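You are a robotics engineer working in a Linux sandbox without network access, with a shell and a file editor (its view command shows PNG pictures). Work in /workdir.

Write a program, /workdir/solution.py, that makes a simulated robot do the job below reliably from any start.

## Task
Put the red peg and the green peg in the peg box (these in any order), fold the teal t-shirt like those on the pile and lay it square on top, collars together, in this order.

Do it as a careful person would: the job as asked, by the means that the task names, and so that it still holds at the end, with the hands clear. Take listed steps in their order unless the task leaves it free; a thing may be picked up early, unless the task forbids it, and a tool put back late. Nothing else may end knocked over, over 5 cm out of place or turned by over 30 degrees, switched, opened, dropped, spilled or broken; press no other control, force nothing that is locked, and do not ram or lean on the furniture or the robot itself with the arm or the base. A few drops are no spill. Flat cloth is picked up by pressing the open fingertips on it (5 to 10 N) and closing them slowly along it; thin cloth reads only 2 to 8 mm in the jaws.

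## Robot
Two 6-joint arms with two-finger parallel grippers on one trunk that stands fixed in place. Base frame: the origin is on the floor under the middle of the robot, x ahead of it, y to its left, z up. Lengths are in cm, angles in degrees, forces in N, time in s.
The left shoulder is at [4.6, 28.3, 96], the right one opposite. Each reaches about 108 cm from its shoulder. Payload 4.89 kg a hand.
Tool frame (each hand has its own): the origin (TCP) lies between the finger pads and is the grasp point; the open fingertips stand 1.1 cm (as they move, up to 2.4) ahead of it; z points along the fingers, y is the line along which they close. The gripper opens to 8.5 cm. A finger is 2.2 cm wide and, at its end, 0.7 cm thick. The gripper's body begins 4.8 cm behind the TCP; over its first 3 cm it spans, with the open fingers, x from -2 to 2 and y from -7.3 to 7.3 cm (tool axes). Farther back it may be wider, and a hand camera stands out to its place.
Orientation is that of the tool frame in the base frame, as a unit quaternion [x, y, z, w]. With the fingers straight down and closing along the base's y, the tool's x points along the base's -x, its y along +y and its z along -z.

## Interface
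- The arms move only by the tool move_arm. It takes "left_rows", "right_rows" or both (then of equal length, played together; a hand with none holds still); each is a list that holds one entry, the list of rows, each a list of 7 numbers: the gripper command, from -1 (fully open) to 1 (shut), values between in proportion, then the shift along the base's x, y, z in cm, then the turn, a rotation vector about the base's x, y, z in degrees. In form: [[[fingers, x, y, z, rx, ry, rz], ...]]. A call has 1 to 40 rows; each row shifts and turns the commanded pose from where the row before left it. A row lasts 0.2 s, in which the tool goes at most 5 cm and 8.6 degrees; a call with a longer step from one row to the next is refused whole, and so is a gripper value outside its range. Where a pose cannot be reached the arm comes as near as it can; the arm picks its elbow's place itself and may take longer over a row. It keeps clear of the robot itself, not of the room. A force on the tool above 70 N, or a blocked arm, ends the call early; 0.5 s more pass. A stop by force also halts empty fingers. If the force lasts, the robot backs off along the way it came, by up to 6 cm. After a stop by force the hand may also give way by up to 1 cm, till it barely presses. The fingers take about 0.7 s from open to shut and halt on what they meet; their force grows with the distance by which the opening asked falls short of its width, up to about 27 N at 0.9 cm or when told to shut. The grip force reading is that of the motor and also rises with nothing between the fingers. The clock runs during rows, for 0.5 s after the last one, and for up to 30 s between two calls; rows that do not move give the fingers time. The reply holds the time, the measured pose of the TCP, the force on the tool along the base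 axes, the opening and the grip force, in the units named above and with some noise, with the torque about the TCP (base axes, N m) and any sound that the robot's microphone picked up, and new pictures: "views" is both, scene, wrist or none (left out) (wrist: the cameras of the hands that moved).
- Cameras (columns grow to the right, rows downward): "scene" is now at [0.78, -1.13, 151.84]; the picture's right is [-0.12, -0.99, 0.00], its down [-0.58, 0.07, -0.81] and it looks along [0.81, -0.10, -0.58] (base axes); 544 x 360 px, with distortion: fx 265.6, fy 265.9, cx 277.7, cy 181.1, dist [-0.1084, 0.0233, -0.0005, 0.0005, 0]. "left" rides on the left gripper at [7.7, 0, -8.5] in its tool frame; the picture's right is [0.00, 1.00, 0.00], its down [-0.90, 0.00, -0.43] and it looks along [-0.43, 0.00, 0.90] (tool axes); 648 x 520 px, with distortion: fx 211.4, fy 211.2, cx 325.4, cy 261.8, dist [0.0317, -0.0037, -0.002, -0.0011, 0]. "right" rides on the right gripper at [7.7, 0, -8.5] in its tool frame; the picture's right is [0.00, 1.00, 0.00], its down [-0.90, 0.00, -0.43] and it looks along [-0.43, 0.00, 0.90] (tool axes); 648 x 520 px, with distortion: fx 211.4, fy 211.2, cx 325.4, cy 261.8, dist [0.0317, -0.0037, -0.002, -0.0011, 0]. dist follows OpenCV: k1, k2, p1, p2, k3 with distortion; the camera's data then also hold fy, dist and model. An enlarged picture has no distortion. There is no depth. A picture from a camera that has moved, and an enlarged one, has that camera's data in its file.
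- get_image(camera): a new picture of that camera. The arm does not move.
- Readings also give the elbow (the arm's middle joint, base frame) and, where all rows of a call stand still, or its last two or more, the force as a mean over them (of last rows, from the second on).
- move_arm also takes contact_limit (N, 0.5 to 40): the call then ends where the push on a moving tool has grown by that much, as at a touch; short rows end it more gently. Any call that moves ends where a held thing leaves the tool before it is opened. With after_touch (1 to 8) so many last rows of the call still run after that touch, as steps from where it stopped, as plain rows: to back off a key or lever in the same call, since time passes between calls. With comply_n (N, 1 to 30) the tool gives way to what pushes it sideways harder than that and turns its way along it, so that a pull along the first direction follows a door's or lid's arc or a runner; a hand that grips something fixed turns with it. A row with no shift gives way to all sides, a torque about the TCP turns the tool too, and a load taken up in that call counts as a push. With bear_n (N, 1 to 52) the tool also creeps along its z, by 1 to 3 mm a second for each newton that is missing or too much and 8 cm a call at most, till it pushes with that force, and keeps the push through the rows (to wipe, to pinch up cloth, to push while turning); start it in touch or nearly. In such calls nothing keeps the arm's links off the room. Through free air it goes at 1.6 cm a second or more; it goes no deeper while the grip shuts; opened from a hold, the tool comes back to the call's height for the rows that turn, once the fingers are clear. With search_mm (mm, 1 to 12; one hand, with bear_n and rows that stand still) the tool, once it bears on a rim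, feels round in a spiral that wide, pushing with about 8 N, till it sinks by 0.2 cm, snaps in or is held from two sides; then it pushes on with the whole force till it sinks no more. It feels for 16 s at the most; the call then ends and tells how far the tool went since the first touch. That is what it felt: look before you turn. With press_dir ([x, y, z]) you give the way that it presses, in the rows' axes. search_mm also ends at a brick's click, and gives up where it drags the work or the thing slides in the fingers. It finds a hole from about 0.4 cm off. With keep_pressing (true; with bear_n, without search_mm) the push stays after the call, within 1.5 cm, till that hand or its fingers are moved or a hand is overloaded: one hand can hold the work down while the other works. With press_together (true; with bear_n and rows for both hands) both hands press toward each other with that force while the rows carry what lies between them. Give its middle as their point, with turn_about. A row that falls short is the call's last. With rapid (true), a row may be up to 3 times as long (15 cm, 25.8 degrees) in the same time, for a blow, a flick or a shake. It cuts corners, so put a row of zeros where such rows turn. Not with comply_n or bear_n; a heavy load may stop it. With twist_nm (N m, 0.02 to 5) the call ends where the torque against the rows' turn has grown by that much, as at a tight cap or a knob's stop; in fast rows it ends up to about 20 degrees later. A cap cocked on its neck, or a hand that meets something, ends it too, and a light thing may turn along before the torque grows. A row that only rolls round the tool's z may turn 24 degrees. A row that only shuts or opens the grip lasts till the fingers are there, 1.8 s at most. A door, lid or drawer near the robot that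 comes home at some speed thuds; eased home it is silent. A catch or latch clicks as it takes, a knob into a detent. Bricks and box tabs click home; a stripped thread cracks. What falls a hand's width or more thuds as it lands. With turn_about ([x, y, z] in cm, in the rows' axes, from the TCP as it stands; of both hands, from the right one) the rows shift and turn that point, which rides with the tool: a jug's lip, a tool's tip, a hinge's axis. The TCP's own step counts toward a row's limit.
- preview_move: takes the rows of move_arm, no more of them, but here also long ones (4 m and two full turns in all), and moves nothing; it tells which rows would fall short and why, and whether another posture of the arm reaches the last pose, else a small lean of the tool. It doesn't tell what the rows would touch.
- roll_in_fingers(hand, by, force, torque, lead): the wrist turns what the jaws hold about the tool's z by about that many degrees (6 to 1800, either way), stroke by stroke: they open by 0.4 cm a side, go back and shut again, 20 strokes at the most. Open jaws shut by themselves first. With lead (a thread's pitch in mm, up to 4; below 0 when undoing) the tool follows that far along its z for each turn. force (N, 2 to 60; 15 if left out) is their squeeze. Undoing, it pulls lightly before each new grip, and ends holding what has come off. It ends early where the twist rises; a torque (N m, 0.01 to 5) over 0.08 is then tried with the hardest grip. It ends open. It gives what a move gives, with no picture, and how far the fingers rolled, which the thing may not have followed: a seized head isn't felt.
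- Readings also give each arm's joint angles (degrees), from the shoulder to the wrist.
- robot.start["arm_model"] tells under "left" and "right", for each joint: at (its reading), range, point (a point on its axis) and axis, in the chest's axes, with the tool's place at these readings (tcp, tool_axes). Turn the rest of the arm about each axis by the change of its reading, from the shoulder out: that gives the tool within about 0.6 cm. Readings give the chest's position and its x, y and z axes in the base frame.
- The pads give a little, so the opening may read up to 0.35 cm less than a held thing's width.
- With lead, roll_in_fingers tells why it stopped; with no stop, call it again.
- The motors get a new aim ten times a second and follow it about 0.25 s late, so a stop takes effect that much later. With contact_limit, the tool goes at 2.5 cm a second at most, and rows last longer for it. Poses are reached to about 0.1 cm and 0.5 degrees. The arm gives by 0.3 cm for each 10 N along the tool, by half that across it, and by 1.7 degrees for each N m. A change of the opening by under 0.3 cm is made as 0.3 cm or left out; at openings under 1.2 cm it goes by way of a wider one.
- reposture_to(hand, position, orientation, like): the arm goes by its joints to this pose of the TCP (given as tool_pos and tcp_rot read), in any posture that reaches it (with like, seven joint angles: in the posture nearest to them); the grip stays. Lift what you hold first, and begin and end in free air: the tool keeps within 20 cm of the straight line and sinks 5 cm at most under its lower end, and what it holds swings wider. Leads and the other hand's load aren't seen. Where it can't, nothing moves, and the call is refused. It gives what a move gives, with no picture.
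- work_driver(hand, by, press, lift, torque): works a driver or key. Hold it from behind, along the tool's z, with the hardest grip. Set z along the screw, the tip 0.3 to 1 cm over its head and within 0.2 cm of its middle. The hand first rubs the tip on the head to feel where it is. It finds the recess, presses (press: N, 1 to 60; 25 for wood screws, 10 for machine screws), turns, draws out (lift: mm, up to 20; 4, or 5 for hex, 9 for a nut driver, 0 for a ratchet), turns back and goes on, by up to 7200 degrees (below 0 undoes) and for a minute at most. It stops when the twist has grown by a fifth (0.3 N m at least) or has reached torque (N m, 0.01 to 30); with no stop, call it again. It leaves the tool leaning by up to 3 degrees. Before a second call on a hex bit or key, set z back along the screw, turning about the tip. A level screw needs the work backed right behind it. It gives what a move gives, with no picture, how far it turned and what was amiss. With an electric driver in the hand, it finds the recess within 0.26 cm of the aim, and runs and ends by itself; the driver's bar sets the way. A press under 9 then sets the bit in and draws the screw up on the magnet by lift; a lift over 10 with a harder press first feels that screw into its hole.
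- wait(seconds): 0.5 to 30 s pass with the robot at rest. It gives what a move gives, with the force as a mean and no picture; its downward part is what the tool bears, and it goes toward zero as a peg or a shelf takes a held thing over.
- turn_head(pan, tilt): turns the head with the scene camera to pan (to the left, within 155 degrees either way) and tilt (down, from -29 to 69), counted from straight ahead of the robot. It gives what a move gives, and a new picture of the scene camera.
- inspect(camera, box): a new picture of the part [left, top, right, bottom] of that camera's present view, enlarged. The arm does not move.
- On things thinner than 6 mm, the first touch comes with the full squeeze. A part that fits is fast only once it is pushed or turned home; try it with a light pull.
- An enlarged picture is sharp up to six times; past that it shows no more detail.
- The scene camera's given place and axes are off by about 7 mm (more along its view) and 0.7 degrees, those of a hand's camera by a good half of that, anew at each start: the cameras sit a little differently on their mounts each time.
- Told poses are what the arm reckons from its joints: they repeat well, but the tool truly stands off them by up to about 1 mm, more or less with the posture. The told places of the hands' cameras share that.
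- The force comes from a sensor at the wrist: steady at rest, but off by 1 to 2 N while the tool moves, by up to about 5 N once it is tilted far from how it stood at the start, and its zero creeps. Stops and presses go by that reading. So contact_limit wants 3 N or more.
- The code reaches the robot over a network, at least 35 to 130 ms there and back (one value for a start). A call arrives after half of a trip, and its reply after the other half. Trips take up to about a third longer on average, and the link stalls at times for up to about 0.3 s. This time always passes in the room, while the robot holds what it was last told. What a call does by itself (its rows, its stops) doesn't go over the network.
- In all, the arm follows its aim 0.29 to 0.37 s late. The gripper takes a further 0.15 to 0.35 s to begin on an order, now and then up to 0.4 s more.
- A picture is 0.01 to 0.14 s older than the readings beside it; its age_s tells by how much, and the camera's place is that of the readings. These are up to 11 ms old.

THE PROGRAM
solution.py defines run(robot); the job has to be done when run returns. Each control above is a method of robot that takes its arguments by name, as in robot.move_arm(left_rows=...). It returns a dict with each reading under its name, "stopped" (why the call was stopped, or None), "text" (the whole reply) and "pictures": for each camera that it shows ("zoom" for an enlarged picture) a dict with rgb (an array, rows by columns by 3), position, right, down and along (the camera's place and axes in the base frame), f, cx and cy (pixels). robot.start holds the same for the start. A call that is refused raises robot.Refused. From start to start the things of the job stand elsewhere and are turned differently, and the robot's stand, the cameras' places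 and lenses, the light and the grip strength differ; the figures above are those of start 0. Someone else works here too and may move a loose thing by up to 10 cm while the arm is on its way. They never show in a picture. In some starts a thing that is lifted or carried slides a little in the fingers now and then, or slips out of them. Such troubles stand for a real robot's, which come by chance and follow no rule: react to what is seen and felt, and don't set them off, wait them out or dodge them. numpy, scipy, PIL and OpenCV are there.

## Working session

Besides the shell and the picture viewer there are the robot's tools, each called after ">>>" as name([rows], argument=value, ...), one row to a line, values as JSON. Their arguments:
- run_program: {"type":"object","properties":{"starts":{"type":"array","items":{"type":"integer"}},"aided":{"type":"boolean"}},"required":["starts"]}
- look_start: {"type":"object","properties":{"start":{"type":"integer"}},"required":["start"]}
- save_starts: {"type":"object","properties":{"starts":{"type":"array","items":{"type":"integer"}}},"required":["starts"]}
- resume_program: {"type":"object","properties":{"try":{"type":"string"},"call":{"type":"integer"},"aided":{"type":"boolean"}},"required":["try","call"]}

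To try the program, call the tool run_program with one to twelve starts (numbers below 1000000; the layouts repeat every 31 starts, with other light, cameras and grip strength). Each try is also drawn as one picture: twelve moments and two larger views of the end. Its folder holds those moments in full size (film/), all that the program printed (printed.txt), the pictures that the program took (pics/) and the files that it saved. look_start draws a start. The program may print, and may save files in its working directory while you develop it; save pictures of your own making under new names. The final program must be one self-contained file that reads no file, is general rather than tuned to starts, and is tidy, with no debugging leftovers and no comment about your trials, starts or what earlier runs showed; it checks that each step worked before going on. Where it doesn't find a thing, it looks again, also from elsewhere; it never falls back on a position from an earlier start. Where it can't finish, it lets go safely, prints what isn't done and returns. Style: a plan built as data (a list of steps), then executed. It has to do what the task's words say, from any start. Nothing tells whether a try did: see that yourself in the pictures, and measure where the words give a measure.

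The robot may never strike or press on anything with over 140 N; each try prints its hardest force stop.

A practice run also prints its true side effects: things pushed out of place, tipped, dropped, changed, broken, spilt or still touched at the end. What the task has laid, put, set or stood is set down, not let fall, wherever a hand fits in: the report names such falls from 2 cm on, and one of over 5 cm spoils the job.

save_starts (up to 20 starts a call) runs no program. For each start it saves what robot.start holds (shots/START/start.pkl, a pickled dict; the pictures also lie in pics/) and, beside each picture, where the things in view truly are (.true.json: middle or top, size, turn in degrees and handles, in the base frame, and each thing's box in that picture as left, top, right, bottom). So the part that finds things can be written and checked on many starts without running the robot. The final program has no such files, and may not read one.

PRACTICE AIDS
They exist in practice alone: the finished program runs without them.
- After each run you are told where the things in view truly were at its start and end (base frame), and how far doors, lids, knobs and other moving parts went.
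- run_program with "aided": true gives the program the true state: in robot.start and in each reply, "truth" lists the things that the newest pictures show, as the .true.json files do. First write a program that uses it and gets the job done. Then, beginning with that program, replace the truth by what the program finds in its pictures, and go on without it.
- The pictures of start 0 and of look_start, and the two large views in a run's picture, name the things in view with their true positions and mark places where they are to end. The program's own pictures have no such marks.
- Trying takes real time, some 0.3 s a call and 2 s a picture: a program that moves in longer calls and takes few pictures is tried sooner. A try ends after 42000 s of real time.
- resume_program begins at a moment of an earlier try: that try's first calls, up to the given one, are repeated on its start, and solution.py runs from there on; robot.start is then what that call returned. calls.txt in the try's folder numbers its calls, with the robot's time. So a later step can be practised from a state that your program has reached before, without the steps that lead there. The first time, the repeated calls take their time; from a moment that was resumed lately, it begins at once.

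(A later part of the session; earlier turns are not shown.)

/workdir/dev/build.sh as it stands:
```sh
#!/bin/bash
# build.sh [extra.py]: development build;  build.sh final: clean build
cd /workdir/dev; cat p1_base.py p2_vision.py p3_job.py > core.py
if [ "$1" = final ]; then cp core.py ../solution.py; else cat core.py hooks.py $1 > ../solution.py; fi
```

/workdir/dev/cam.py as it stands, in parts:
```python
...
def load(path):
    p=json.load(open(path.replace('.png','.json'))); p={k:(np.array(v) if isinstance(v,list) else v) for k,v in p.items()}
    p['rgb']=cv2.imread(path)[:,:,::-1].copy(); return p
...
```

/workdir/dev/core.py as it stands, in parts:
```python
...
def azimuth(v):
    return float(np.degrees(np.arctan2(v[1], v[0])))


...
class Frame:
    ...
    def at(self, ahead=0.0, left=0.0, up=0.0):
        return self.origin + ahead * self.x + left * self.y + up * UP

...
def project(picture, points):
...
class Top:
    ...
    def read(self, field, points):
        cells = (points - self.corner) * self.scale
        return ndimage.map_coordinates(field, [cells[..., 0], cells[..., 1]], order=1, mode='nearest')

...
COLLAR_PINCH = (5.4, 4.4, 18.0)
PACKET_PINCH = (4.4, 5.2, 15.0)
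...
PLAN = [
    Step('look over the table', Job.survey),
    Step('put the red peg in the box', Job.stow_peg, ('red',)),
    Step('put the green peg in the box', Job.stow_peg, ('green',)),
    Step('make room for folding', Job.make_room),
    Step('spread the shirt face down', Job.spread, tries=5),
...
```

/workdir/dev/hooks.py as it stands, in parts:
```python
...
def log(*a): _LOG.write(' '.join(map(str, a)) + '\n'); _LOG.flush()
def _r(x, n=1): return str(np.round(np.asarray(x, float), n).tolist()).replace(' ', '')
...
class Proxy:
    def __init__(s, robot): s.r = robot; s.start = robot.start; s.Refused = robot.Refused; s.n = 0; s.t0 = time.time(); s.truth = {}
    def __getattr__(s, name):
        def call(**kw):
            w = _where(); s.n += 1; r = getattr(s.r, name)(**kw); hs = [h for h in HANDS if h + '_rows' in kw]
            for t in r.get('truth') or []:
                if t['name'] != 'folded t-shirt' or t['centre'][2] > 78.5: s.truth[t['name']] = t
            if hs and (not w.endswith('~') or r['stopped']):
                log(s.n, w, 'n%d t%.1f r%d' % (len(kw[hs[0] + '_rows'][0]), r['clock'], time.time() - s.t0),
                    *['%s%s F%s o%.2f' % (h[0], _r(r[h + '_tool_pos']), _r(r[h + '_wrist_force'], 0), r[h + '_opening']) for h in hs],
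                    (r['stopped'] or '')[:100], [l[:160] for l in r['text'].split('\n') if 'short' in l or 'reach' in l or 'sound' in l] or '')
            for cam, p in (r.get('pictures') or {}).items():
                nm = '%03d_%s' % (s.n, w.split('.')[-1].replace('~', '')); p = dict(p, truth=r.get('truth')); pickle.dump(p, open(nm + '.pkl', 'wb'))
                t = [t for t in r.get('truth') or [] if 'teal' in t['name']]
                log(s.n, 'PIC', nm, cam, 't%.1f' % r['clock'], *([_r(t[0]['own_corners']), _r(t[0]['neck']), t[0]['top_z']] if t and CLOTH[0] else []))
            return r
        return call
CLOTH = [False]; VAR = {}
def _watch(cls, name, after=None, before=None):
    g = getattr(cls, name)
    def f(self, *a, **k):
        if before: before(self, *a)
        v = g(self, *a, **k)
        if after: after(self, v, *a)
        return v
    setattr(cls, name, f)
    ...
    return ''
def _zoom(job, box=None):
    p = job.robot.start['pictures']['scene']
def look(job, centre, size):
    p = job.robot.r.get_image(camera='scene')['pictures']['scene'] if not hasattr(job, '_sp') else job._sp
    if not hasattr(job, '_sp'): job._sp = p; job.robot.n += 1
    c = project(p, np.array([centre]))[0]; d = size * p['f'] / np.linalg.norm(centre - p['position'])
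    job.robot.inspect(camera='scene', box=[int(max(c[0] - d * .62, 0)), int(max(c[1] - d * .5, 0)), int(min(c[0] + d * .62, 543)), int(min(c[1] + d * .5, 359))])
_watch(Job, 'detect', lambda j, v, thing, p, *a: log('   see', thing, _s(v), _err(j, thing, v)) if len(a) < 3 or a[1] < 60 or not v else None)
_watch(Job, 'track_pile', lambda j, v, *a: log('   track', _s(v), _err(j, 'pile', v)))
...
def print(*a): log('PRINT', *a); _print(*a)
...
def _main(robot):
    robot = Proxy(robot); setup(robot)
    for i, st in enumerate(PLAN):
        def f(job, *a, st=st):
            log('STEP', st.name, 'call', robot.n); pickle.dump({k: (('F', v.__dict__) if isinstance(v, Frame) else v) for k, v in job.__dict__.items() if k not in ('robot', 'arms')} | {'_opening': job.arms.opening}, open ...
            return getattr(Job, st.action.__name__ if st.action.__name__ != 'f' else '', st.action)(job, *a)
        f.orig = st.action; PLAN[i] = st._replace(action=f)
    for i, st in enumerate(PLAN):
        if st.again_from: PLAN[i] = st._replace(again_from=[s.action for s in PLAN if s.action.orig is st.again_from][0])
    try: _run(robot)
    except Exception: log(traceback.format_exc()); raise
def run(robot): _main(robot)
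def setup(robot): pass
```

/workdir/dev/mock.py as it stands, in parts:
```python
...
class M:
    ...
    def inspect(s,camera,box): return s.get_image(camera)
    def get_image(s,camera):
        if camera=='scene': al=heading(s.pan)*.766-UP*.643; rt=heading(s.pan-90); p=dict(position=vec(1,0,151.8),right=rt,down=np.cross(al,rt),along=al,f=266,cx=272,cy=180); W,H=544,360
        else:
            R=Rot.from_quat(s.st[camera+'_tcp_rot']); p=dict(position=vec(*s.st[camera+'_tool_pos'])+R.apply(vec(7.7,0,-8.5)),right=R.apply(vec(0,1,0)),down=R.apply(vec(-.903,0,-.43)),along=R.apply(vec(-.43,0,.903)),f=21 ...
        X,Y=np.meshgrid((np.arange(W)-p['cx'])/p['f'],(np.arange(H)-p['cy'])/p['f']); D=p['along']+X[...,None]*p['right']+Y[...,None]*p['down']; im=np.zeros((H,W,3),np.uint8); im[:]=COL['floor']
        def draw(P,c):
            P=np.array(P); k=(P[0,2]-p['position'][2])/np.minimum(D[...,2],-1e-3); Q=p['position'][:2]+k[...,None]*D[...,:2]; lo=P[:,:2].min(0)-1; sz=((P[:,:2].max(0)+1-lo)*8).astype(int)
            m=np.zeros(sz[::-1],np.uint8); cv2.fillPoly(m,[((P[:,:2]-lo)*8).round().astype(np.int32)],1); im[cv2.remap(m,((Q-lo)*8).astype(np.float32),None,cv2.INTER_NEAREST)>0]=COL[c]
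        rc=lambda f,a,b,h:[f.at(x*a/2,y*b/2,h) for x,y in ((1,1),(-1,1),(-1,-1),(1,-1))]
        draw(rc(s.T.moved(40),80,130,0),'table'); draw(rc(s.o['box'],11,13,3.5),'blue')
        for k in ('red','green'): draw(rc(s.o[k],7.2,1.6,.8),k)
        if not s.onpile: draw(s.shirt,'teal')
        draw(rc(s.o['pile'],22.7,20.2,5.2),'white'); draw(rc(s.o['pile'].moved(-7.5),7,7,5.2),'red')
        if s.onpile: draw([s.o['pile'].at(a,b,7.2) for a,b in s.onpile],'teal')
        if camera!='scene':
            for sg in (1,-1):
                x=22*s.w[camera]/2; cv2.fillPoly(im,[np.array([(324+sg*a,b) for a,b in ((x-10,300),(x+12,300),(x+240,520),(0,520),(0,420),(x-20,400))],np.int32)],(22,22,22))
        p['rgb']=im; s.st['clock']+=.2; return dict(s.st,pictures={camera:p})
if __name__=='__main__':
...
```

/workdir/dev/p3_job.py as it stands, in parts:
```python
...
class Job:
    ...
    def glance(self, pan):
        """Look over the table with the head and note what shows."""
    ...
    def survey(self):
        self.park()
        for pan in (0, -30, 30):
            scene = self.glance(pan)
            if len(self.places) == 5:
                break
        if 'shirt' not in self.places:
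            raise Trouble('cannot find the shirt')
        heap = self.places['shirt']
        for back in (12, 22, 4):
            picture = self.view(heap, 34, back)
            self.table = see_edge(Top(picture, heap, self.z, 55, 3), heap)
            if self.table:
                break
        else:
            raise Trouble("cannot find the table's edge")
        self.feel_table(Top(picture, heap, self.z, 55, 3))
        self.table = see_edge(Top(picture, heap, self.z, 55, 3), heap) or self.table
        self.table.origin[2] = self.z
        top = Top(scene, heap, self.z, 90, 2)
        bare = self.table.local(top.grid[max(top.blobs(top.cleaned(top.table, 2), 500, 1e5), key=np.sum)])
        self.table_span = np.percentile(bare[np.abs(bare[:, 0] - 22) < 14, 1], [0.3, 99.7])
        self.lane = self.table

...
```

```bash
cd /workdir/dev; python3 - <<'E'
s=open('p3_job.py').read()
s=s.replace("""            scene = self.glance(pan)
            if len(self.places) == 5:""","""            self.glance(pan)
            if len(self.places) == 5:""")
s=s.replace("""        heap = self.places['shirt']
        for back in (12, 22, 4):""","""        heap = self.places['shirt']
        scene = self.glance(round(azimuth(heap)))
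        for back in (12, 22, 4):""")
open('p3_job.py','w').write(s)
E
./build.sh; python3 mock.py 11; grep -A34 "STEP put the box" ../tmp/mock/log.txt | cut -c1-170|head -34; python3 mock.py 22; head -60 ../tmp/mock/log.txt | cut -c1-150
```

```text
11 t260 c101 F([62.6,-4.0],0) 2.62 (24 Done.| {} [0.0, 0.2]
STEP put the box back call 130
132 PIC 132_find left t244.0
   see box R([89.5,27.2],7,13.2x11.2) 
134 restore_box.move_box n8 t248.6 r5 l[83.3,26.4,78.4] F[0.0,0.0,0.0] o3.40  
135 restore_box.move_box n3 t249.9 r5 l[83.3,26.4,78.6] F[0.0,0.0,0.0] o0.30  
136 restore_box.move_box n16 t253.8 r5 l[83.4,-1.6,78.7] F[0.0,0.0,0.0] o0.30  
137 restore_box.move_box n2 t254.9 r5 l[83.4,-1.6,78.6] F[0.0,0.0,0.0] o3.00  
139 PIC 139_find right t257.8
   see box R([89.5,-0.8],7,13.1x11.1) 
STEP take the hands clear call 139
PRINT Done.
22 t247 c147 [] put the red peg in the box: the red peg does not get into the box|put the red peg in the box: the red peg does not get into the bo {} [0.0, 0.0]
STEP look over the table call 0
2 PIC 002_glance scene t2.1
   see pile None 
3 PIC 003_glance scene t2.3
4 PIC 004_glance scene t2.5
6 PIC 006_survey right t4.2
8 feel_table.touch n37 t14.2 r0 r[49.4,-49.1,76.2] F[0.0,0.0,0.0] o3.20 touch 
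   touch 74.00
   table F([66.2,-22.3],-45) [-64.7,64.7] 74.00
STEP put the red peg in the box call 8
10 PIC 010_find right t17.1
   see box R([101.9,-7.0],12,11.2x13.2) 
12 PIC 012_find right t18.4
   see red F([85.1,-13.7],159) 
14 PIC 014_take_peg right t20.5
   see red F([85.1,-13.7],159) 
15 stow_peg.take_peg n1 t21.4 r0 r[85.1,-13.7,79.9] F[0.0,0.0,0.0] o4.60  
16 stow_peg.take_peg n7 t23.5 r0 r[85.1,-13.7,76.4] F[0.0,0.0,0.0] o4.60  
17 stow_peg.take_peg n3 t24.8 r0 r[85.1,-13.7,76.8] F[0.0,0.0,0.0] o1.40  
18 stow_peg.carry_peg n10 t27.5 r0 r[70.0,-26.2,81.4] F[0.0,0.0,0.0] o1.40  
19 stow_peg.carry_peg n1 t28.4 r0 r[70.0,-26.2,81.8] F[0.0,0.0,0.0] o1.40  
20 stow_peg.carry_peg n10 t31.1 r1 r[70.0,-26.2,76.8] F[0.0,0.0,0.0] o1.40  
21 stow_peg.carry_peg n4 t32.6 r1 r[70.0,-26.2,84.7] F[0.0,0.0,0.0] o2.90  
23 PIC 023_find right t34.5
   see box R([101.9,-7.0],12,11.1x13.2) 
25 PIC 025_find right t36.0
   see red F([70.1,-26.3],-135) 
27 PIC 027_take_peg right t37.9
   see red F([70.0,-26.3],45) 
28 stow_peg.take_peg n1 t38.8 r1 r[70.0,-26.3,79.9] F[0.0,0.0,0.0] o4.60  
29 stow_peg.take_peg n7 t40.9 r1 r[70.0,-26.3,76.4] F[0.0,0.0,0.0] o4.60  
30 stow_peg.take_peg n3 t42.2 r1 r[70.0,-26.3,76.8] F[0.0,0.0,0.0] o1.40  
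31 stow_peg.carry_peg n3 t43.5 r1 r[70.0,-26.2,81.4] F[0.0,0.0,0.0] o1.40  
32 stow_peg.carry_peg n1 t44.4 r1 r[70.0,-26.2,81.8] F[0.0,0.0,0.0] o1.40  
33 stow_peg.carry_peg n10 t47.1 r1 r[70.0,-26.2,76.8] F[0.0,0.0,0.0] o1.40  
34 stow_peg.carry_peg n4 t48.6 r1 r[70.0,-26.2,84.7] F[0.0,0.0,0.0] o2.90  
36 PIC 036_find right t50.5
   see box R([101.9,-7.0],12,11.1x13.2) 
38 PIC 038_find right t52.2
   see red F([70.0,-26.2],45) 
40 PIC 040_take_peg right t54.1
   see red F([70.1,-26.2],45) 
41 stow_peg.take_peg n1 t55.0 r1 r[70.1,-26.2,79.9] F[0.0,0.0,0.0] o4.60  
42 stow_peg.take_peg n7 t57.1 r1 r[70.1,-26.2,76.4] F[0.0,0.0,0.0] o4.60  
43 stow_peg.take_peg n3 t58.4 r1 r[70.1,-26.2,76.8] F[0.0,0.0,0.0] o1.40  
44 stow_peg.carry_peg n3 t59.7 r1 r[70.0,-26.2,81.4] F[0.0,0.0,0.0] o1.40  
45 stow_peg.carry_peg n1 t60.6 r1 r[70.0,-26.2,81.8] F[0.0,0.0,0.0] o1.40  
46 stow_peg.carry_peg n10 t63.3 r1 r[70.0,-26.2,76.8] F[0.0,0.0,0.0] o1.40  
47 stow_peg.carry_peg n4 t64.8 r1 r[70.0,-26.2,84.7] F[0.0,0.0,0.0] o2.90  
49 PIC 049_find right t66.7
   see box R([101.9,-7.0],12,11.1x13.2) 
51 PIC 051_find right t68.4
   see red F([70.0,-26.2],-135) 
53 PIC 053_take_peg right t70.3
   see red F([70.0,-26.3],-135) 
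54 stow_peg.take_peg n1 t71.2 r1 r[70.0,-26.3,79.9] F[0.0,0.0,0.0] o4.60  
55 stow_peg.take_peg n7 t73.3 r1 r[70.0,-26.3,76.4] F[0.0,0.0,0.0] o4.60  
56 stow_peg.take_peg n3 t74.6 r1 r[70.0,-26.3,76.8] F[0.0,0.0,0.0] o1.40  
57 stow_peg.carry_peg n3 t75.9 r1 r[70.0,-26.2,81.4] F[0.0,0.0,0.0] o1.40  
58 stow_peg.carry_peg n1 t76.8 r1 r[70.0,-26.2,81.8] F[0.0,0.0,0.0] o1.40  
```

```bash
cd /workdir/dev; python3 - <<'E'
s=open('hooks.py').read()
a=s.index("def _zoom("); b=s.index("_watch(Job, 'detect'")
s=s[:a]+'''def look(px, centre, size, nm):
    p = px.scene; c = project(p, np.array([centre]))[0]; d = size * p['f'] / np.linalg.norm(centre - p['position'])
    r = px.r.inspect(camera='scene', box=[int(max(c[0] - d * .6, 0)), int(max(c[1] - d * .5, 0)), int(min(c[0] + d * .6, 543)), int(min(c[1] + d * .5, 359))])
    px.n += 1; nm = '%03d_z_%s' % (px.n, nm); pickle.dump(dict(list(r['pictures'].values())[0], truth=r.get('truth')), open(nm + '.pkl', 'wb'))
    t = [t for t in r.get('truth') or [] if 'teal' in t['name']]
    log(px.n, 'ZOOM', *([_r(t[0]['own_corners']), _r(t[0]['neck']), t[0]['top_z']] if t else []))
JOB = []; ZOOM = [True]; NOZOOM = ('pinch', 'touch', 'slide_pile', 'restore_pile', 'move_box')
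'''+s[b:]
s=s.replace("""                nm = '%03d_%s' % (s.n""","""                if cam == 'scene': s.scene = p
                nm = '%03d_%s' % (s.n""")
s=s.replace("""            return r
        return call""","""            if hs and CLOTH[0] and ZOOM[0] and not w.endswith('~') and w.split('.')[-1] not in NOZOOM and r[hs[0] + '_opening'] < 5:
                zs = max(r[h + '_tool_pos'][2] for h in hs) - 74; job = JOB[0]
                look(s, job.lane.at(18, -12 if 'stack' in w else 0, 4 if zs < 25 else 18), 62 if zs < 25 else 80, w.split('.')[-1])
            return r
        return call""")
s=s.replace("s.truth = {}","s.truth = {}; s.scene = robot.start['pictures'].get('scene')")
s=s.replace("            log('STEP', st.name,","            JOB[:] = [job]; log('STEP', st.name,")
s=s.replace("def setup(robot): pass","""def setup(robot): pass
def which(robot, keys):
    p = np.array(robot.start['left_tool_pos'] + robot.start['right_tool_pos'] + list(robot.start['pictures']['scene']['position']))
    return min(keys, key=lambda n: np.abs(p - keys[n]).sum())
def few_tries(n=1):
    for i, st in enumerate(PLAN):
        if st.action.__name__ in ('spread', 'fold_sides', 'fold_half'): PLAN[i] = st._replace(tries=n)""")
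open('hooks.py','w').write(s)
E
cat > keys.py <<'E'
import sys,pickle,numpy as np
d={}
for n in sys.argv[1:]:
    s=pickle.load(open(f'/workdir/shots/{n}/start.pkl','rb')); d[int(n)]=np.round(list(s['left_tool_pos'])+list(s['right_tool_pos'])+list(s['pictures']['scene']['position']),1).tolist()
print('KEYS =',d)
E
python3 keys.py $(seq 0 30) > k.py; cat > v1.py <<'E'
def setup(robot):
    global SLEEVE_PINCH, COLLAR_PINCH, PACKET_PINCH
    n = which(robot, KEYS); few_tries(1)
    SLEEVE_PINCH = {4: 13, 0: 13, 11: 10, 2: 10, 5: 16, 9: 16}.get(n, 13); log('start', n, SLEEVE_PINCH)
E
cat k.py v1.py > x.py; ./build.sh x.py; python3 mock.py 4 11; head -3 ../tmp/mock/log.txt; grep -c ZOOM ../tmp/mock/log.txt
```

```text
4 t223 c88 F([57.7,-5.5],-0) 5.93 (2 Done.| {} [0.0, 0.7]
11 t263 c101 F([62.6,-4.0],0) 2.62 (24 Done.| {} [0.0, 0.2]
start 11 10
STEP look over the table call 0
2 PIC 002_glance scene t2.1
18
```

>>> run_program(starts=[4,0,11,2,5,9], aided=true)

```text
start 4: the program crashed; ended at 6 s after 5 calls; force stops 0; side effects: none; picture: runs/011_start4/film.png
truly, at the start (base frame, cm): red peg middle [73.6, 16.5, 74.8], turned 45.0 degrees; eid pegs top [85.4, 28.5, 74.4], turned -108.0 degrees; green peg middle [71.9, -25.4, 74.8], turned -42.0 degrees; teal t-shirt middle [81.5, -3.8, 76.6], its own corners (two of the hem, then the upper outer ends) [[76.0, -6.1, 74.6], [78.5, -1.5, 74.2], [82.4, -7.2, 74.1], [81.3, 10.8, 74.7]], the middle of its top edge [85.4, 0.0, 74.2], 20% lying open; folded t-shirt middle [78.7, -43.7, 79.2], turned -87.0 degrees; folded t-shirt middle [80.0, -43.5, 77.1], turned -86.0 degrees; folded t-shirt middle [79.3, -43.2, 75.0], turned -89.0 degrees; peg box middle [85.4, 28.5, 75.7], turned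 -108.0 degrees
truly, at the end (base frame, cm): red peg middle [73.6, 16.5, 74.8], turned 45.0 degrees; eid pegs top [85.4, 28.5, 74.4], turned -108.0 degrees; green peg middle [71.9, -25.4, 74.8], turned -42.0 degrees; teal t-shirt middle [81.5, -3.8, 76.6], its own corners (two of the hem, then the upper outer ends) [[76.0, -6.1, 74.6], [78.5, -1.5, 74.2], [82.4, -7.2, 74.1], [81.3, 10.8, 74.7]], the middle of its top edge [85.4, 0.0, 74.2], 20% lying open
Traceback (most recent call last):
  File "solution.py", line 1280, in run
    def run(robot): _main(robot)
                    ~~~~~^^^^^^^
  File "solution.py", line 1278, in _main
    try: _run(robot)
         ~~~~^^^^^^^
  File "solution.py", line 1181, in run
    step.action(job, *step.arguments)
    ~~~~~~~~~~~^^^^^^^^^^^^^^^^^^^^^^
  File "solution.py", line 1274, in f
    return getattr(Job, st.action.__name__ if st.action.__name__ != 'f' else '', st.action)(job, *a)
           ~~~~~~~~~~~~~~~~~~~~~~~~~~~~~~~~~~~~~~~~~~~~~~~~~~~~~~~~~~~~~~~~~~~~~~~~~~~~~~~~^^^^^^^^^
  File "solution.py", line 1242, in f
    v = g(self, *a, **k)
  File "solution.py", line 654, in survey
    picture = self.view(heap, 34, back)
  File "solution.py", line 581, in view
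    return self.picture(hand)
           ~~~~~~~~~~~~^^^^^^
  File "solution.py", line 569, in picture
    return self.robot.get_image(camera=camera)['pictures'][camera]
           ~~~~~~~~~~~~~~~~~~~~^^^^^^^^^^^^^^^
  File "solution.py", line 1231, in call
    log(s.n, 'PIC', nm, cam, 't%.1f' % r['clock'], *([_r(t[0]['own_corners']), _r(t[0]['neck']), t[0]['top_z']] if t and CLOTH[0] else []))
                                       ~^^^^^^^^^
KeyError: 'clock'

start 0: the program crashed; ended at 7 s after 5 calls; force stops 0; side effects: none; picture: runs/011_start0/film.png
truly, at the start (base frame, cm): red peg middle [80.5, 1.0, 74.8], turned -10.0 degrees; eid pegs top [92.2, 24.4, 74.4], turned -69.0 degrees; green peg middle [86.1, -34.1, 74.8], turned -9.0 degrees; teal t-shirt middle [91.5, -13.8, 76.6], its own corners (two of the hem, then the upper outer ends) [[86.0, -16.1, 74.6], [88.5, -11.5, 74.2], [92.4, -17.2, 74.1], [91.3, 0.8, 74.7]], the middle of its top edge [95.4, -10.0, 74.2], 20% lying open
truly, at the end (base frame, cm): red peg middle [80.5, 1.0, 74.8], turned -10.0 degrees; eid pegs top [92.2, 24.4, 74.4], turned -69.0 degrees; green peg middle [86.1, -34.1, 74.8], turned -9.0 degrees; teal t-shirt middle [91.5, -13.8, 76.6], its own corners (two of the hem, then the upper outer ends) [[86.0, -16.1, 74.6], [88.5, -11.5, 74.2], [92.4, -17.2, 74.1], [91.3, 0.8, 74.7]], the middle of its top edge [95.4, -10.0, 74.2], 20% lying open
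Traceback (most recent call last):
  File "solution.py", line 1280, in run
    def run(robot): _main(robot)
                    ~~~~~^^^^^^^
  File "solution.py", line 1278, in _main
    try: _run(robot)
         ~~~~^^^^^^^
  File "solution.py", line 1181, in run
    step.action(job, *step.arguments)
    ~~~~~~~~~~~^^^^^^^^^^^^^^^^^^^^^^
  File "solution.py", line 1274, in f
    return getattr(Job, st.action.__name__ if st.action.__name__ != 'f' else '', st.action)(job, *a)
           ~~~~~~~~~~~~~~~~~~~~~~~~~~~~~~~~~~~~~~~~~~~~~~~~~~~~~~~~~~~~~~~~~~~~~~~~~~~~~~~~^^^^^^^^^
  File "solution.py", line 1242, in f
    v = g(self, *a, **k)
  File "solution.py", line 654, in survey
    picture = self.view(heap, 34, back)
  File "solution.py", line 581, in view
    return self.picture(hand)
           ~~~~~~~~~~~~^^^^^^
  File "solution.py", line 569, in picture
    return self.robot.get_image(camera=camera)['pictures'][camera]
           ~~~~~~~~~~~~~~~~~~~~^^^^^^^^^^^^^^^
  File "solution.py", line 1231, in call
    log(s.n, 'PIC', nm, cam, 't%.1f' % r['clock'], *([_r(t[0]['own_corners']), _r(t[0]['neck']), t[0]['top_z']] if t and CLOTH[0] else []))
                                       ~^^^^^^^^^
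KeyError: 'clock'

start 11: the program crashed; ended at 6 s after 5 calls; force stops 0; side effects: none; picture: runs/011_start11/film.png
truly, at the start (base frame, cm): red peg middle [76.5, -8.1, 74.8], turned -7.0 degrees; eid pegs top [89.5, -0.8, 74.4], turned -83.0 degrees; green peg middle [73.0, -45.0, 74.8], turned -34.0 degrees; teal t-shirt middle [86.5, -28.8, 76.6], its own corners (two of the hem, then the upper outer ends) [[81.0, -31.1, 74.6], [83.5, -26.4, 74.2], [87.4, -32.2, 74.1], [86.3, -14.2, 74.7]], the middle of its top edge [90.4, -25.0, 74.2], 20% lying open
truly, at the end (base frame, cm): red peg middle [76.5, -8.1, 74.8], turned -7.0 degrees; eid pegs top [89.5, -0.8, 74.4], turned -83.0 degrees; green peg middle [73.0, -45.0, 74.8], turned -34.0 degrees; teal t-shirt middle [86.5, -28.8, 76.6], its own corners (two of the hem, then the upper outer ends) [[81.0, -31.1, 74.6], [83.5, -26.4, 74.2], [87.4, -32.2, 74.1], [86.3, -14.2, 74.7]], the middle of its top edge [90.4, -25.0, 74.2], 20% lying open
Traceback (most recent call last):
  File "solution.py", line 1280, in run
    def run(robot): _main(robot)
                    ~~~~~^^^^^^^
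  File "solution.py", line 1278, in _main
    try: _run(robot)
         ~~~~^^^^^^^
  File "solution.py", line 1181, in run
    step.action(job, *step.arguments)
    ~~~~~~~~~~~^^^^^^^^^^^^^^^^^^^^^^
  File "solution.py", line 1274, in f
    return getattr(Job, st.action.__name__ if st.action.__name__ != 'f' else '', st.action)(job, *a)
           ~~~~~~~~~~~~~~~~~~~~~~~~~~~~~~~~~~~~~~~~~~~~~~~~~~~~~~~~~~~~~~~~~~~~~~~~~~~~~~~~^^^^^^^^^
  File "solution.py", line 1242, in f
    v = g(self, *a, **k)
  File "solution.py", line 654, in survey
    picture = self.view(heap, 34, back)
  File "solution.py", line 581, in view
    return self.picture(hand)
           ~~~~~~~~~~~~^^^^^^
  File "solution.py", line 569, in picture
    return self.robot.get_image(camera=camera)['pictures'][camera]
           ~~~~~~~~~~~~~~~~~~~~^^^^^^^^^^^^^^^
  File "solution.py", line 1231, in call
    log(s.n, 'PIC', nm, cam, 't%.1f' % r['clock'], *([_r(t[0]['own_corners']), _r(t[0]['neck']), t[0]['top_z']] if t and CLOTH[0] else []))
                                       ~^^^^^^^^^
KeyError: 'clock'

start 2: the program crashed; ended at 7 s after 5 calls; force stops 0; side effects: none; picture: runs/011_start2/film.png
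truly, at the start (base frame, cm): red peg middle [73.5, 55.1, 74.8], turned 8.0 degrees; eid pegs top [88.4, 53.6, 74.4], turned -105.0 degrees; green peg middle [80.1, 4.3, 74.8], turned -38.0 degrees; teal t-shirt middle [81.5, 26.2, 76.6], its own corners (two of the hem, then the upper outer ends) [[76.0, 23.9, 74.6], [78.6, 28.5, 74.2], [82.4, 22.8, 74.1], [81.4, 40.8, 74.7]], the middle of its top edge [85.5, 30.0, 74.2], 20% lying open
truly, at the end (base frame, cm): red peg middle [73.5, 55.1, 74.8], turned 8.0 degrees; eid pegs top [88.4, 53.6, 74.4], turned -105.0 degrees; green peg middle [80.1, 4.3, 74.8], turned -38.0 degrees; teal t-shirt middle [81.5, 26.2, 76.6], its own corners (two of the hem, then the upper outer ends) [[76.0, 23.9, 74.6], [78.6, 28.5, 74.2], [82.4, 22.8, 74.1], [81.4, 40.8, 74.7]], the middle of its top edge [85.5, 30.0, 74.2], 20% lying open
Traceback (most recent call last):
  File "solution.py", line 1280, in run
    def run(robot): _main(robot)
                    ~~~~~^^^^^^^
  File "solution.py", line 1278, in _main
    try: _run(robot)
         ~~~~^^^^^^^
  File "solution.py", line 1181, in run
    step.action(job, *step.arguments)
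    ~~~~~~~~~~~^^^^^^^^^^^^^^^^^^^^^^
  File "solution.py", line 1274, in f
    return getattr(Job, st.action.__name__ if st.action.__name__ != 'f' else '', st.action)(job, *a)
           ~~~~~~~~~~~~~~~~~~~~~~~~~~~~~~~~~~~~~~~~~~~~~~~~~~~~~~~~~~~~~~~~~~~~~~~~~~~~~~~~^^^^^^^^^
  File "solution.py", line 1242, in f
    v = g(self, *a, **k)
  File "solution.py", line 654, in survey
    picture = self.view(heap, 34, back)
  File "solution.py", line 581, in view
    return self.picture(hand)
           ~~~~~~~~~~~~^^^^^^
  File "solution.py", line 569, in picture
    return self.robot.get_image(camera=camera)['pictures'][camera]
           ~~~~~~~~~~~~~~~~~~~~^^^^^^^^^^^^^^^
  File "solution.py", line 1231, in call
    log(s.n, 'PIC', nm, cam, 't%.1f' % r['clock'], *([_r(t[0]['own_corners']), _r(t[0]['neck']), t[0]['top_z']] if t and CLOTH[0] else []))
                                       ~^^^^^^^^^
KeyError: 'clock'

start 5: the program crashed; ended at 7 s after 5 calls; force stops 0; side effects: none; picture: runs/011_start5/film.png
truly, at the start (base frame, cm): red peg middle [84.4, 8.5, 74.8], turned 2.0 degrees; eid pegs top [82.0, 28.3, 74.4], turned -119.0 degrees; green peg middle [83.5, -24.6, 74.8], turned -19.0 degrees; teal t-shirt middle [86.5, -8.8, 76.6], its own corners (two of the hem, then the upper outer ends) [[81.0, -11.1, 74.6], [83.5, -6.5, 74.2], [87.4, -12.2, 74.1], [86.3, 5.8, 74.7]], the middle of its top edge [90.4, -5.0, 74.2], 20% lying open; peg box middle [82.0, 28.3, 75.7], turned -119.0 degrees; folded t-shirt middle [94.3, -47.8, 79.2], turned -67.0 degrees; folded t-shirt middle [95.3, -47.7, 77.1], turned -66.0 degrees
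truly, at the end (base frame, cm): red peg middle [84.4, 8.5, 74.8], turned 2.0 degrees; eid pegs top [82.0, 28.3, 74.4], turned -119.0 degrees; green peg middle [83.5, -24.6, 74.8], turned -19.0 degrees; teal t-shirt middle [86.5, -8.8, 76.6], its own corners (two of the hem, then the upper outer ends) [[81.0, -11.1, 74.6], [83.5, -6.5, 74.2], [87.4, -12.2, 74.1], [86.3, 5.8, 74.7]], the middle of its top edge [90.4, -5.0, 74.2], 20% lying open
Traceback (most recent call last):
  File "solution.py", line 1280, in run
    def run(robot): _main(robot)
                    ~~~~~^^^^^^^
  File "solution.py", line 1278, in _main
    try: _run(robot)
         ~~~~^^^^^^^
  File "solution.py", line 1181, in run
    step.action(job, *step.arguments)
    ~~~~~~~~~~~^^^^^^^^^^^^^^^^^^^^^^
  File "solution.py", line 1274, in f
    return getattr(Job, st.action.__name__ if st.action.__name__ != 'f' else '', st.action)(job, *a)
           ~~~~~~~~~~~~~~~~~~~~~~~~~~~~~~~~~~~~~~~~~~~~~~~~~~~~~~~~~~~~~~~~~~~~~~~~~~~~~~~~^^^^^^^^^
  File "solution.py", line 1242, in f
    v = g(self, *a, **k)
  File "solution.py", line 654, in survey
    picture = self.view(heap, 34, back)
  File "solution.py", line 581, in view
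    return self.picture(hand)
           ~~~~~~~~~~~~^^^^^^
  File "solution.py", line 569, in picture
    return self.robot.get_image(camera=camera)['pictures'][camera]
           ~~~~~~~~~~~~~~~~~~~~^^^^^^^^^^^^^^^
  File "solution.py", line 1231, in call
    log(s.n, 'PIC', nm, cam, 't%.1f' % r['clock'], *([_r(t[0]['own_corners']), _r(t[0]['neck']), t[0]['top_z']] if t and CLOTH[0] else []))
                                       ~^^^^^^^^^
KeyError: 'clock'

start 9: the program crashed; ended at 7 s after 5 calls; force stops 0; side effects: none; picture: runs/011_start9/film.png
truly, at the start (base frame, cm): red peg middle [76.0, 34.3, 74.8], turned 20.0 degrees; eid pegs top [87.2, 51.2, 74.4], turned -85.0 degrees; green peg middle [78.8, -6.4, 74.8], turned -3.0 degrees; teal t-shirt middle [91.5, 16.2, 76.6], its own corners (two of the hem, then the upper outer ends) [[86.0, 13.9, 74.6], [88.5, 18.5, 74.2], [92.4, 12.8, 74.1], [91.4, 30.8, 74.7]], the middle of its top edge [95.5, 20.0, 74.2], 20% lying open
truly, at the end (base frame, cm): red peg middle [76.0, 34.3, 74.8], turned 20.0 degrees; eid pegs top [87.2, 51.2, 74.4], turned -85.0 degrees; green peg middle [78.8, -6.4, 74.8], turned -3.0 degrees; teal t-shirt middle [91.5, 16.2, 76.6], its own corners (two of the hem, then the upper outer ends) [[86.0, 13.9, 74.6], [88.5, 18.5, 74.2], [92.4, 12.8, 74.1], [91.4, 30.8, 74.7]], the middle of its top edge [95.5, 20.0, 74.2], 20% lying open
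Traceback (most recent call last):
  File "solution.py", line 1280, in run
    def run(robot): _main(robot)
                    ~~~~~^^^^^^^
  File "solution.py", line 1278, in _main
    try: _run(robot)
         ~~~~^^^^^^^
  File "solution.py", line 1181, in run
    step.action(job, *step.arguments)
    ~~~~~~~~~~~^^^^^^^^^^^^^^^^^^^^^^
  File "solution.py", line 1274, in f
    return getattr(Job, st.action.__name__ if st.action.__name__ != 'f' else '', st.action)(job, *a)
           ~~~~~~~~~~~~~~~~~~~~~~~~~~~~~~~~~~~~~~~~~~~~~~~~~~~~~~~~~~~~~~~~~~~~~~~~~~~~~~~~^^^^^^^^^
  File "solution.py", line 1242, in f
    v = g(self, *a, **k)
  File "solution.py", line 654, in survey
    picture = self.view(heap, 34, back)
  File "solution.py", line 581, in view
    return self.picture(hand)
           ~~~~~~~~~~~~^^^^^^
  File "solution.py", line 569, in picture
    return self.robot.get_image(camera=camera)['pictures'][camera]
           ~~~~~~~~~~~~~~~~~~~~^^^^^^^^^^^^^^^
  File "solution.py", line 1231, in call
    log(s.n, 'PIC', nm, cam, 't%.1f' % r['clock'], *([_r(t[0]['own_corners']), _r(t[0]['neck']), t[0]['top_z']] if t and CLOTH[0] else []))
                                       ~^^^^^^^^^
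KeyError: 'clock'
```

```bash
cd /workdir/dev; sed -i "s/'t%.1f' % r\['clock'\], \*(\[_r(t\[0\]/'t%.1f' % r.get('clock', 0), *([_r(t[0]/; s/except Exception: log(traceback.format_exc()); raise/except Exception as e: log(traceback.format_exc()); _print('CRASH', repr(e))/" hooks.py
sed -i "s/return dict(s.st,pictures={camera:p})/return dict(pictures={camera:p},text='',stopped=None)/" mock.py
python3 - <<'E'
import pickle,json
s=pickle.load(open('/workdir/shots/4/start.pkl','rb')); print([k for k in s]); print([k for k in s['pictures']['left']])
t=json.load(open('/workdir/shots/4/pics/000_scene.true.json'))['things']
for x in t: print(x['name'],[k for k in x])
E
ls ../runs/011_start4; cat ../runs/011_start4/log.txt | head -8; ./build.sh x.py; python3 mock.py 4
```

```text
['stopped', 'text', 'clock', 'left_tool_pos', 'left_tcp_rot', 'left_wrist_force', 'left_torque', 'left_opening', 'left_grasp_force', 'left_joint angles', 'left_elbow', 'right_tool_pos', 'right_tcp_rot', 'right_wrist_force', 'right_torque', 'right_opening', 'right_grasp_force', 'right_joint angles', 'right_elbow', 'chest position', 'chest axes', 'head pan, tilt', 'pictures', 'arm_model']
['position', 'right', 'down', 'along', 'f', 'cx', 'cy', 'fy', 'dist', 'model', 'age_s', 'rgb']
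red peg ['name', 'centre', 'size', 'yaw', 'tilt', 'foot_top_z', 'box']
eid pegs ['name', 'top', 'size', 'yaw']
green peg ['name', 'centre', 'size', 'yaw', 'tilt', 'foot_top_z', 'box']
teal t-shirt ['name', 'centre', 'corners', 'top_z', 'own_corners', 'lies_open', 'neck', 'box']
folded t-shirt ['name', 'centre', 'size', 'yaw', 'tilt', 'foot_top_z', 'box']
folded t-shirt ['name', 'centre', 'size', 'yaw', 'tilt', 'foot_top_z', 'box']
folded t-shirt ['name', 'centre', 'size', 'yaw', 'tilt', 'foot_top_z', 'box']
peg box ['name', 'centre', 'size', 'yaw', 'tilt', 'foot_top_z', 'box']
002_glance.pkl
003_glance.pkl
005_survey.pkl
calls.txt
film
film.png
log.txt
pics
printed.txt
solution.py
state000.st
start 4 13
STEP look over the table call 0
2 PIC 002_glance scene t2.9
3 PIC 003_glance scene t4.1
Traceback (most recent call last):
  File "solution.py", line 1278, in _main
    try: _run(robot)
         ~~~~^^^^^^^
4 t223 c88 F([57.7,-5.5],-0) 5.93 (2 Done.| {} [0.0, 0.7]
```

>>> run_program(starts=[4,0,11,2,5,9], aided=true)

```text
start 4: the program ran to its end; ended at 109 s after 68 calls; force stops 0; side effects: none; picture: runs/012_start4/film.png
truly, at the start (base frame, cm): red peg middle [73.6, 16.5, 74.8], turned 45.0 degrees; eid pegs top [85.4, 28.5, 74.4], turned -108.0 degrees; green peg middle [71.9, -25.4, 74.8], turned -42.0 degrees; teal t-shirt middle [81.5, -3.8, 76.6], its own corners (two of the hem, then the upper outer ends) [[76.0, -6.1, 74.6], [78.5, -1.5, 74.2], [82.4, -7.2, 74.1], [81.3, 10.8, 74.7]], the middle of its top edge [85.4, 0.0, 74.2], 20% lying open; folded t-shirt middle [78.7, -43.7, 79.2], turned -87.0 degrees; folded t-shirt middle [80.0, -43.5, 77.1], turned -86.0 degrees; folded t-shirt middle [79.3, -43.2, 75.0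], turned -89.0 degrees; peg box middle [85.4, 28.5, 75.7], turned -108.0 degrees
truly, at the end (base frame, cm): red peg middle [85.6, 30.1, 75.2], turned -18.0 degrees; eid pegs top [85.4, 28.4, 74.4], turned -108.0 degrees; green peg middle [83.9, 26.4, 75.2], turned -19.0 degrees; teal t-shirt middle [86.7, -9.5, 74.8], its own corners (two of the hem, then the upper outer ends) [[61.9, 1.4, 74.5], [70.7, -32.2, 75.2], [99.3, -27.4, 76.7], [92.3, 15.8, 76.2]], the middle of its top edge [85.1, -8.3, 74.2], 66% lying open; folded t-shirt middle [78.7, -43.7, 79.2], turned -87.0 degrees
spread the shirt face down: the shoulders do not lie free
Not done: spread the shirt face down; fold its sides in; fold it in half; bring the pile within reach; lay the shirt on the pile

start 0: the program ran to its end; ended at 158 s after 99 calls; force stops 0; side effects: none; picture: runs/012_start0/film.png
truly, at the start (base frame, cm): red peg middle [80.5, 1.0, 74.8], turned -10.0 degrees; eid pegs top [92.2, 24.4, 74.4], turned -69.0 degrees; green peg middle [86.1, -34.1, 74.8], turned -9.0 degrees; teal t-shirt middle [91.5, -13.8, 76.6], its own corners (two of the hem, then the upper outer ends) [[86.0, -16.1, 74.6], [88.5, -11.5, 74.2], [92.4, -17.2, 74.1], [91.3, 0.8, 74.7]], the middle of its top edge [95.4, -10.0, 74.2], 20% lying open
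truly, at the end (base frame, cm): red peg middle [90.8, 27.1, 75.2], turned 22.0 degrees; eid pegs top [92.0, 24.7, 74.4], turned -68.0 degrees; green peg middle [92.8, 23.5, 75.2], turned -157.0 degrees; teal t-shirt middle [99.6, -2.4, 75.4], its own corners (two of the hem, then the upper outer ends) [[82.7, -7.4, 74.2], [107.3, -19.3, 74.5], [106.4, -19.9, 77.2], [101.9, 24.5, 75.4]], the middle of its top edge [98.3, -0.2, 74.1], 43% lying open
spread the shirt face down: the shoulders do not lie free
Not done: spread the shirt face down; fold its sides in; fold it in half; bring the pile within reach; lay the shirt on the pile

start 11: the program ran to its end; ended at 144 s after 90 calls; force stops 0; side effects: none; picture: runs/012_start11/film.png
truly, at the start (base frame, cm): red peg middle [76.5, -8.1, 74.8], turned -7.0 degrees; eid pegs top [89.5, -0.8, 74.4], turned -83.0 degrees; green peg middle [73.0, -45.0, 74.8], turned -34.0 degrees; teal t-shirt middle [86.5, -28.8, 76.6], its own corners (two of the hem, then the upper outer ends) [[81.0, -31.1, 74.6], [83.5, -26.4, 74.2], [87.4, -32.2, 74.1], [86.3, -14.2, 74.7]], the middle of its top edge [90.4, -25.0, 74.2], 20% lying open
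truly, at the end (base frame, cm): red peg middle [89.2, 0.3, 75.2], turned 7.0 degrees; eid pegs top [89.7, -1.0, 74.4], turned -83.0 degrees; green peg middle [89.5, -3.8, 75.2], turned 8.0 degrees; teal t-shirt middle [89.0, -14.1, 75.4], its own corners (two of the hem, then the upper outer ends) [[70.4, 6.5, 74.3], [68.3, -28.4, 75.1], [97.9, -31.6, 77.6], [98.8, -4.8, 74.2]], the middle of its top edge [90.8, -12.9, 75.5], 51% lying open
spread the shirt face down: the shoulders do not lie free
Not done: spread the shirt face down; fold its sides in; fold it in half; bring the pile within reach; lay the shirt on the pile

start 2: the program ran to its end; ended at 137 s after 87 calls; force stops 0; side effects: none; picture: runs/012_start2/film.png
truly, at the start (base frame, cm): red peg middle [73.5, 55.1, 74.8], turned 8.0 degrees; eid pegs top [88.4, 53.6, 74.4], turned -105.0 degrees; green peg middle [80.1, 4.3, 74.8], turned -38.0 degrees; teal t-shirt middle [81.5, 26.2, 76.6], its own corners (two of the hem, then the upper outer ends) [[76.0, 23.9, 74.6], [78.6, 28.5, 74.2], [82.4, 22.8, 74.1], [81.4, 40.8, 74.7]], the middle of its top edge [85.5, 30.0, 74.2], 20% lying open
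truly, at the end (base frame, cm): red peg middle [88.7, 55.4, 75.2], turned -14.0 degrees; eid pegs top [88.4, 53.6, 74.4], turned -105.0 degrees; green peg middle [87.7, 51.5, 75.2], turned -15.0 degrees; teal t-shirt middle [82.1, 18.7, 74.7], its own corners (two of the hem, then the upper outer ends) [[56.3, 32.7, 74.7], [61.4, -2.0, 74.9], [94.1, 4.6, 77.8], [92.0, 44.0, 75.6]], the middle of its top edge [85.6, 18.4, 74.2], 77% lying open
spread the shirt face down: the shoulders do not lie free
Not done: spread the shirt face down; fold its sides in; fold it in half; bring the pile within reach; lay the shirt on the pile

start 5: the program ran to its end; ended at 136 s after 81 calls; force stops 0; side effects: none; picture: runs/012_start5/film.png
truly, at the start (base frame, cm): red peg middle [84.4, 8.5, 74.8], turned 2.0 degrees; eid pegs top [82.0, 28.3, 74.4], turned -119.0 degrees; green peg middle [83.5, -24.6, 74.8], turned -19.0 degrees; teal t-shirt middle [86.5, -8.8, 76.6], its own corners (two of the hem, then the upper outer ends) [[81.0, -11.1, 74.6], [83.5, -6.5, 74.2], [87.4, -12.2, 74.1], [86.3, 5.8, 74.7]], the middle of its top edge [90.4, -5.0, 74.2], 20% lying open; peg box middle [82.0, 28.3, 75.7], turned -119.0 degrees; folded t-shirt middle [94.3, -47.8, 79.2], turned -67.0 degrees; folded t-shirt middle [95.3, -47.7, 77.1], turned -66.0 degrees
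truly, at the end (base frame, cm): red peg middle [82.6, 30.0, 75.2], turned -28.0 degrees; eid pegs top [82.0, 28.3, 74.4], turned -119.0 degrees; green peg middle [80.9, 26.3, 75.2], turned 150.0 degrees; teal t-shirt middle [95.9, -8.0, 75.3], its own corners (two of the hem, then the upper outer ends) [[77.4, -10.5, 74.2], [102.5, -24.6, 75.3], [101.0, -28.1, 74.1], [98.0, 19.8, 75.2]], the middle of its top edge [88.3, -3.4, 74.2], 37% lying open
spread the shirt face down: the shoulders do not lie free
Not done: spread the shirt face down; fold its sides in; fold it in half; bring the pile within reach; lay the shirt on the pile

start 9: the program ran to its end; ended at 135 s after 83 calls; force stops 0; side effects: none; picture: runs/012_start9/film.png
truly, at the start (base frame, cm): red peg middle [76.0, 34.3, 74.8], turned 20.0 degrees; eid pegs top [87.2, 51.2, 74.4], turned -85.0 degrees; green peg middle [78.8, -6.4, 74.8], turned -3.0 degrees; teal t-shirt middle [91.5, 16.2, 76.6], its own corners (two of the hem, then the upper outer ends) [[86.0, 13.9, 74.6], [88.5, 18.5, 74.2], [92.4, 12.8, 74.1], [91.4, 30.8, 74.7]], the middle of its top edge [95.5, 20.0, 74.2], 20% lying open
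truly, at the end (base frame, cm): red peg middle [87.1, 52.6, 75.2], turned 5.0 degrees; eid pegs top [87.2, 51.2, 74.4], turned -85.0 degrees; green peg middle [86.9, 48.7, 75.2], turned 5.0 degrees; teal t-shirt middle [92.9, 3.9, 75.1], its own corners (two of the hem, then the upper outer ends) [[66.8, 12.5, 74.9], [81.0, -18.4, 75.1], [103.2, -1.0, 79.1], [100.9, 26.2, 74.8]], the middle of its top edge [96.3, 0.4, 74.2], 55% lying open
spread the shirt face down: the shoulders do not lie free
Not done: spread the shirt face down; fold its sides in; fold it in half; bring the pile within reach; lay the shirt on the pile
```

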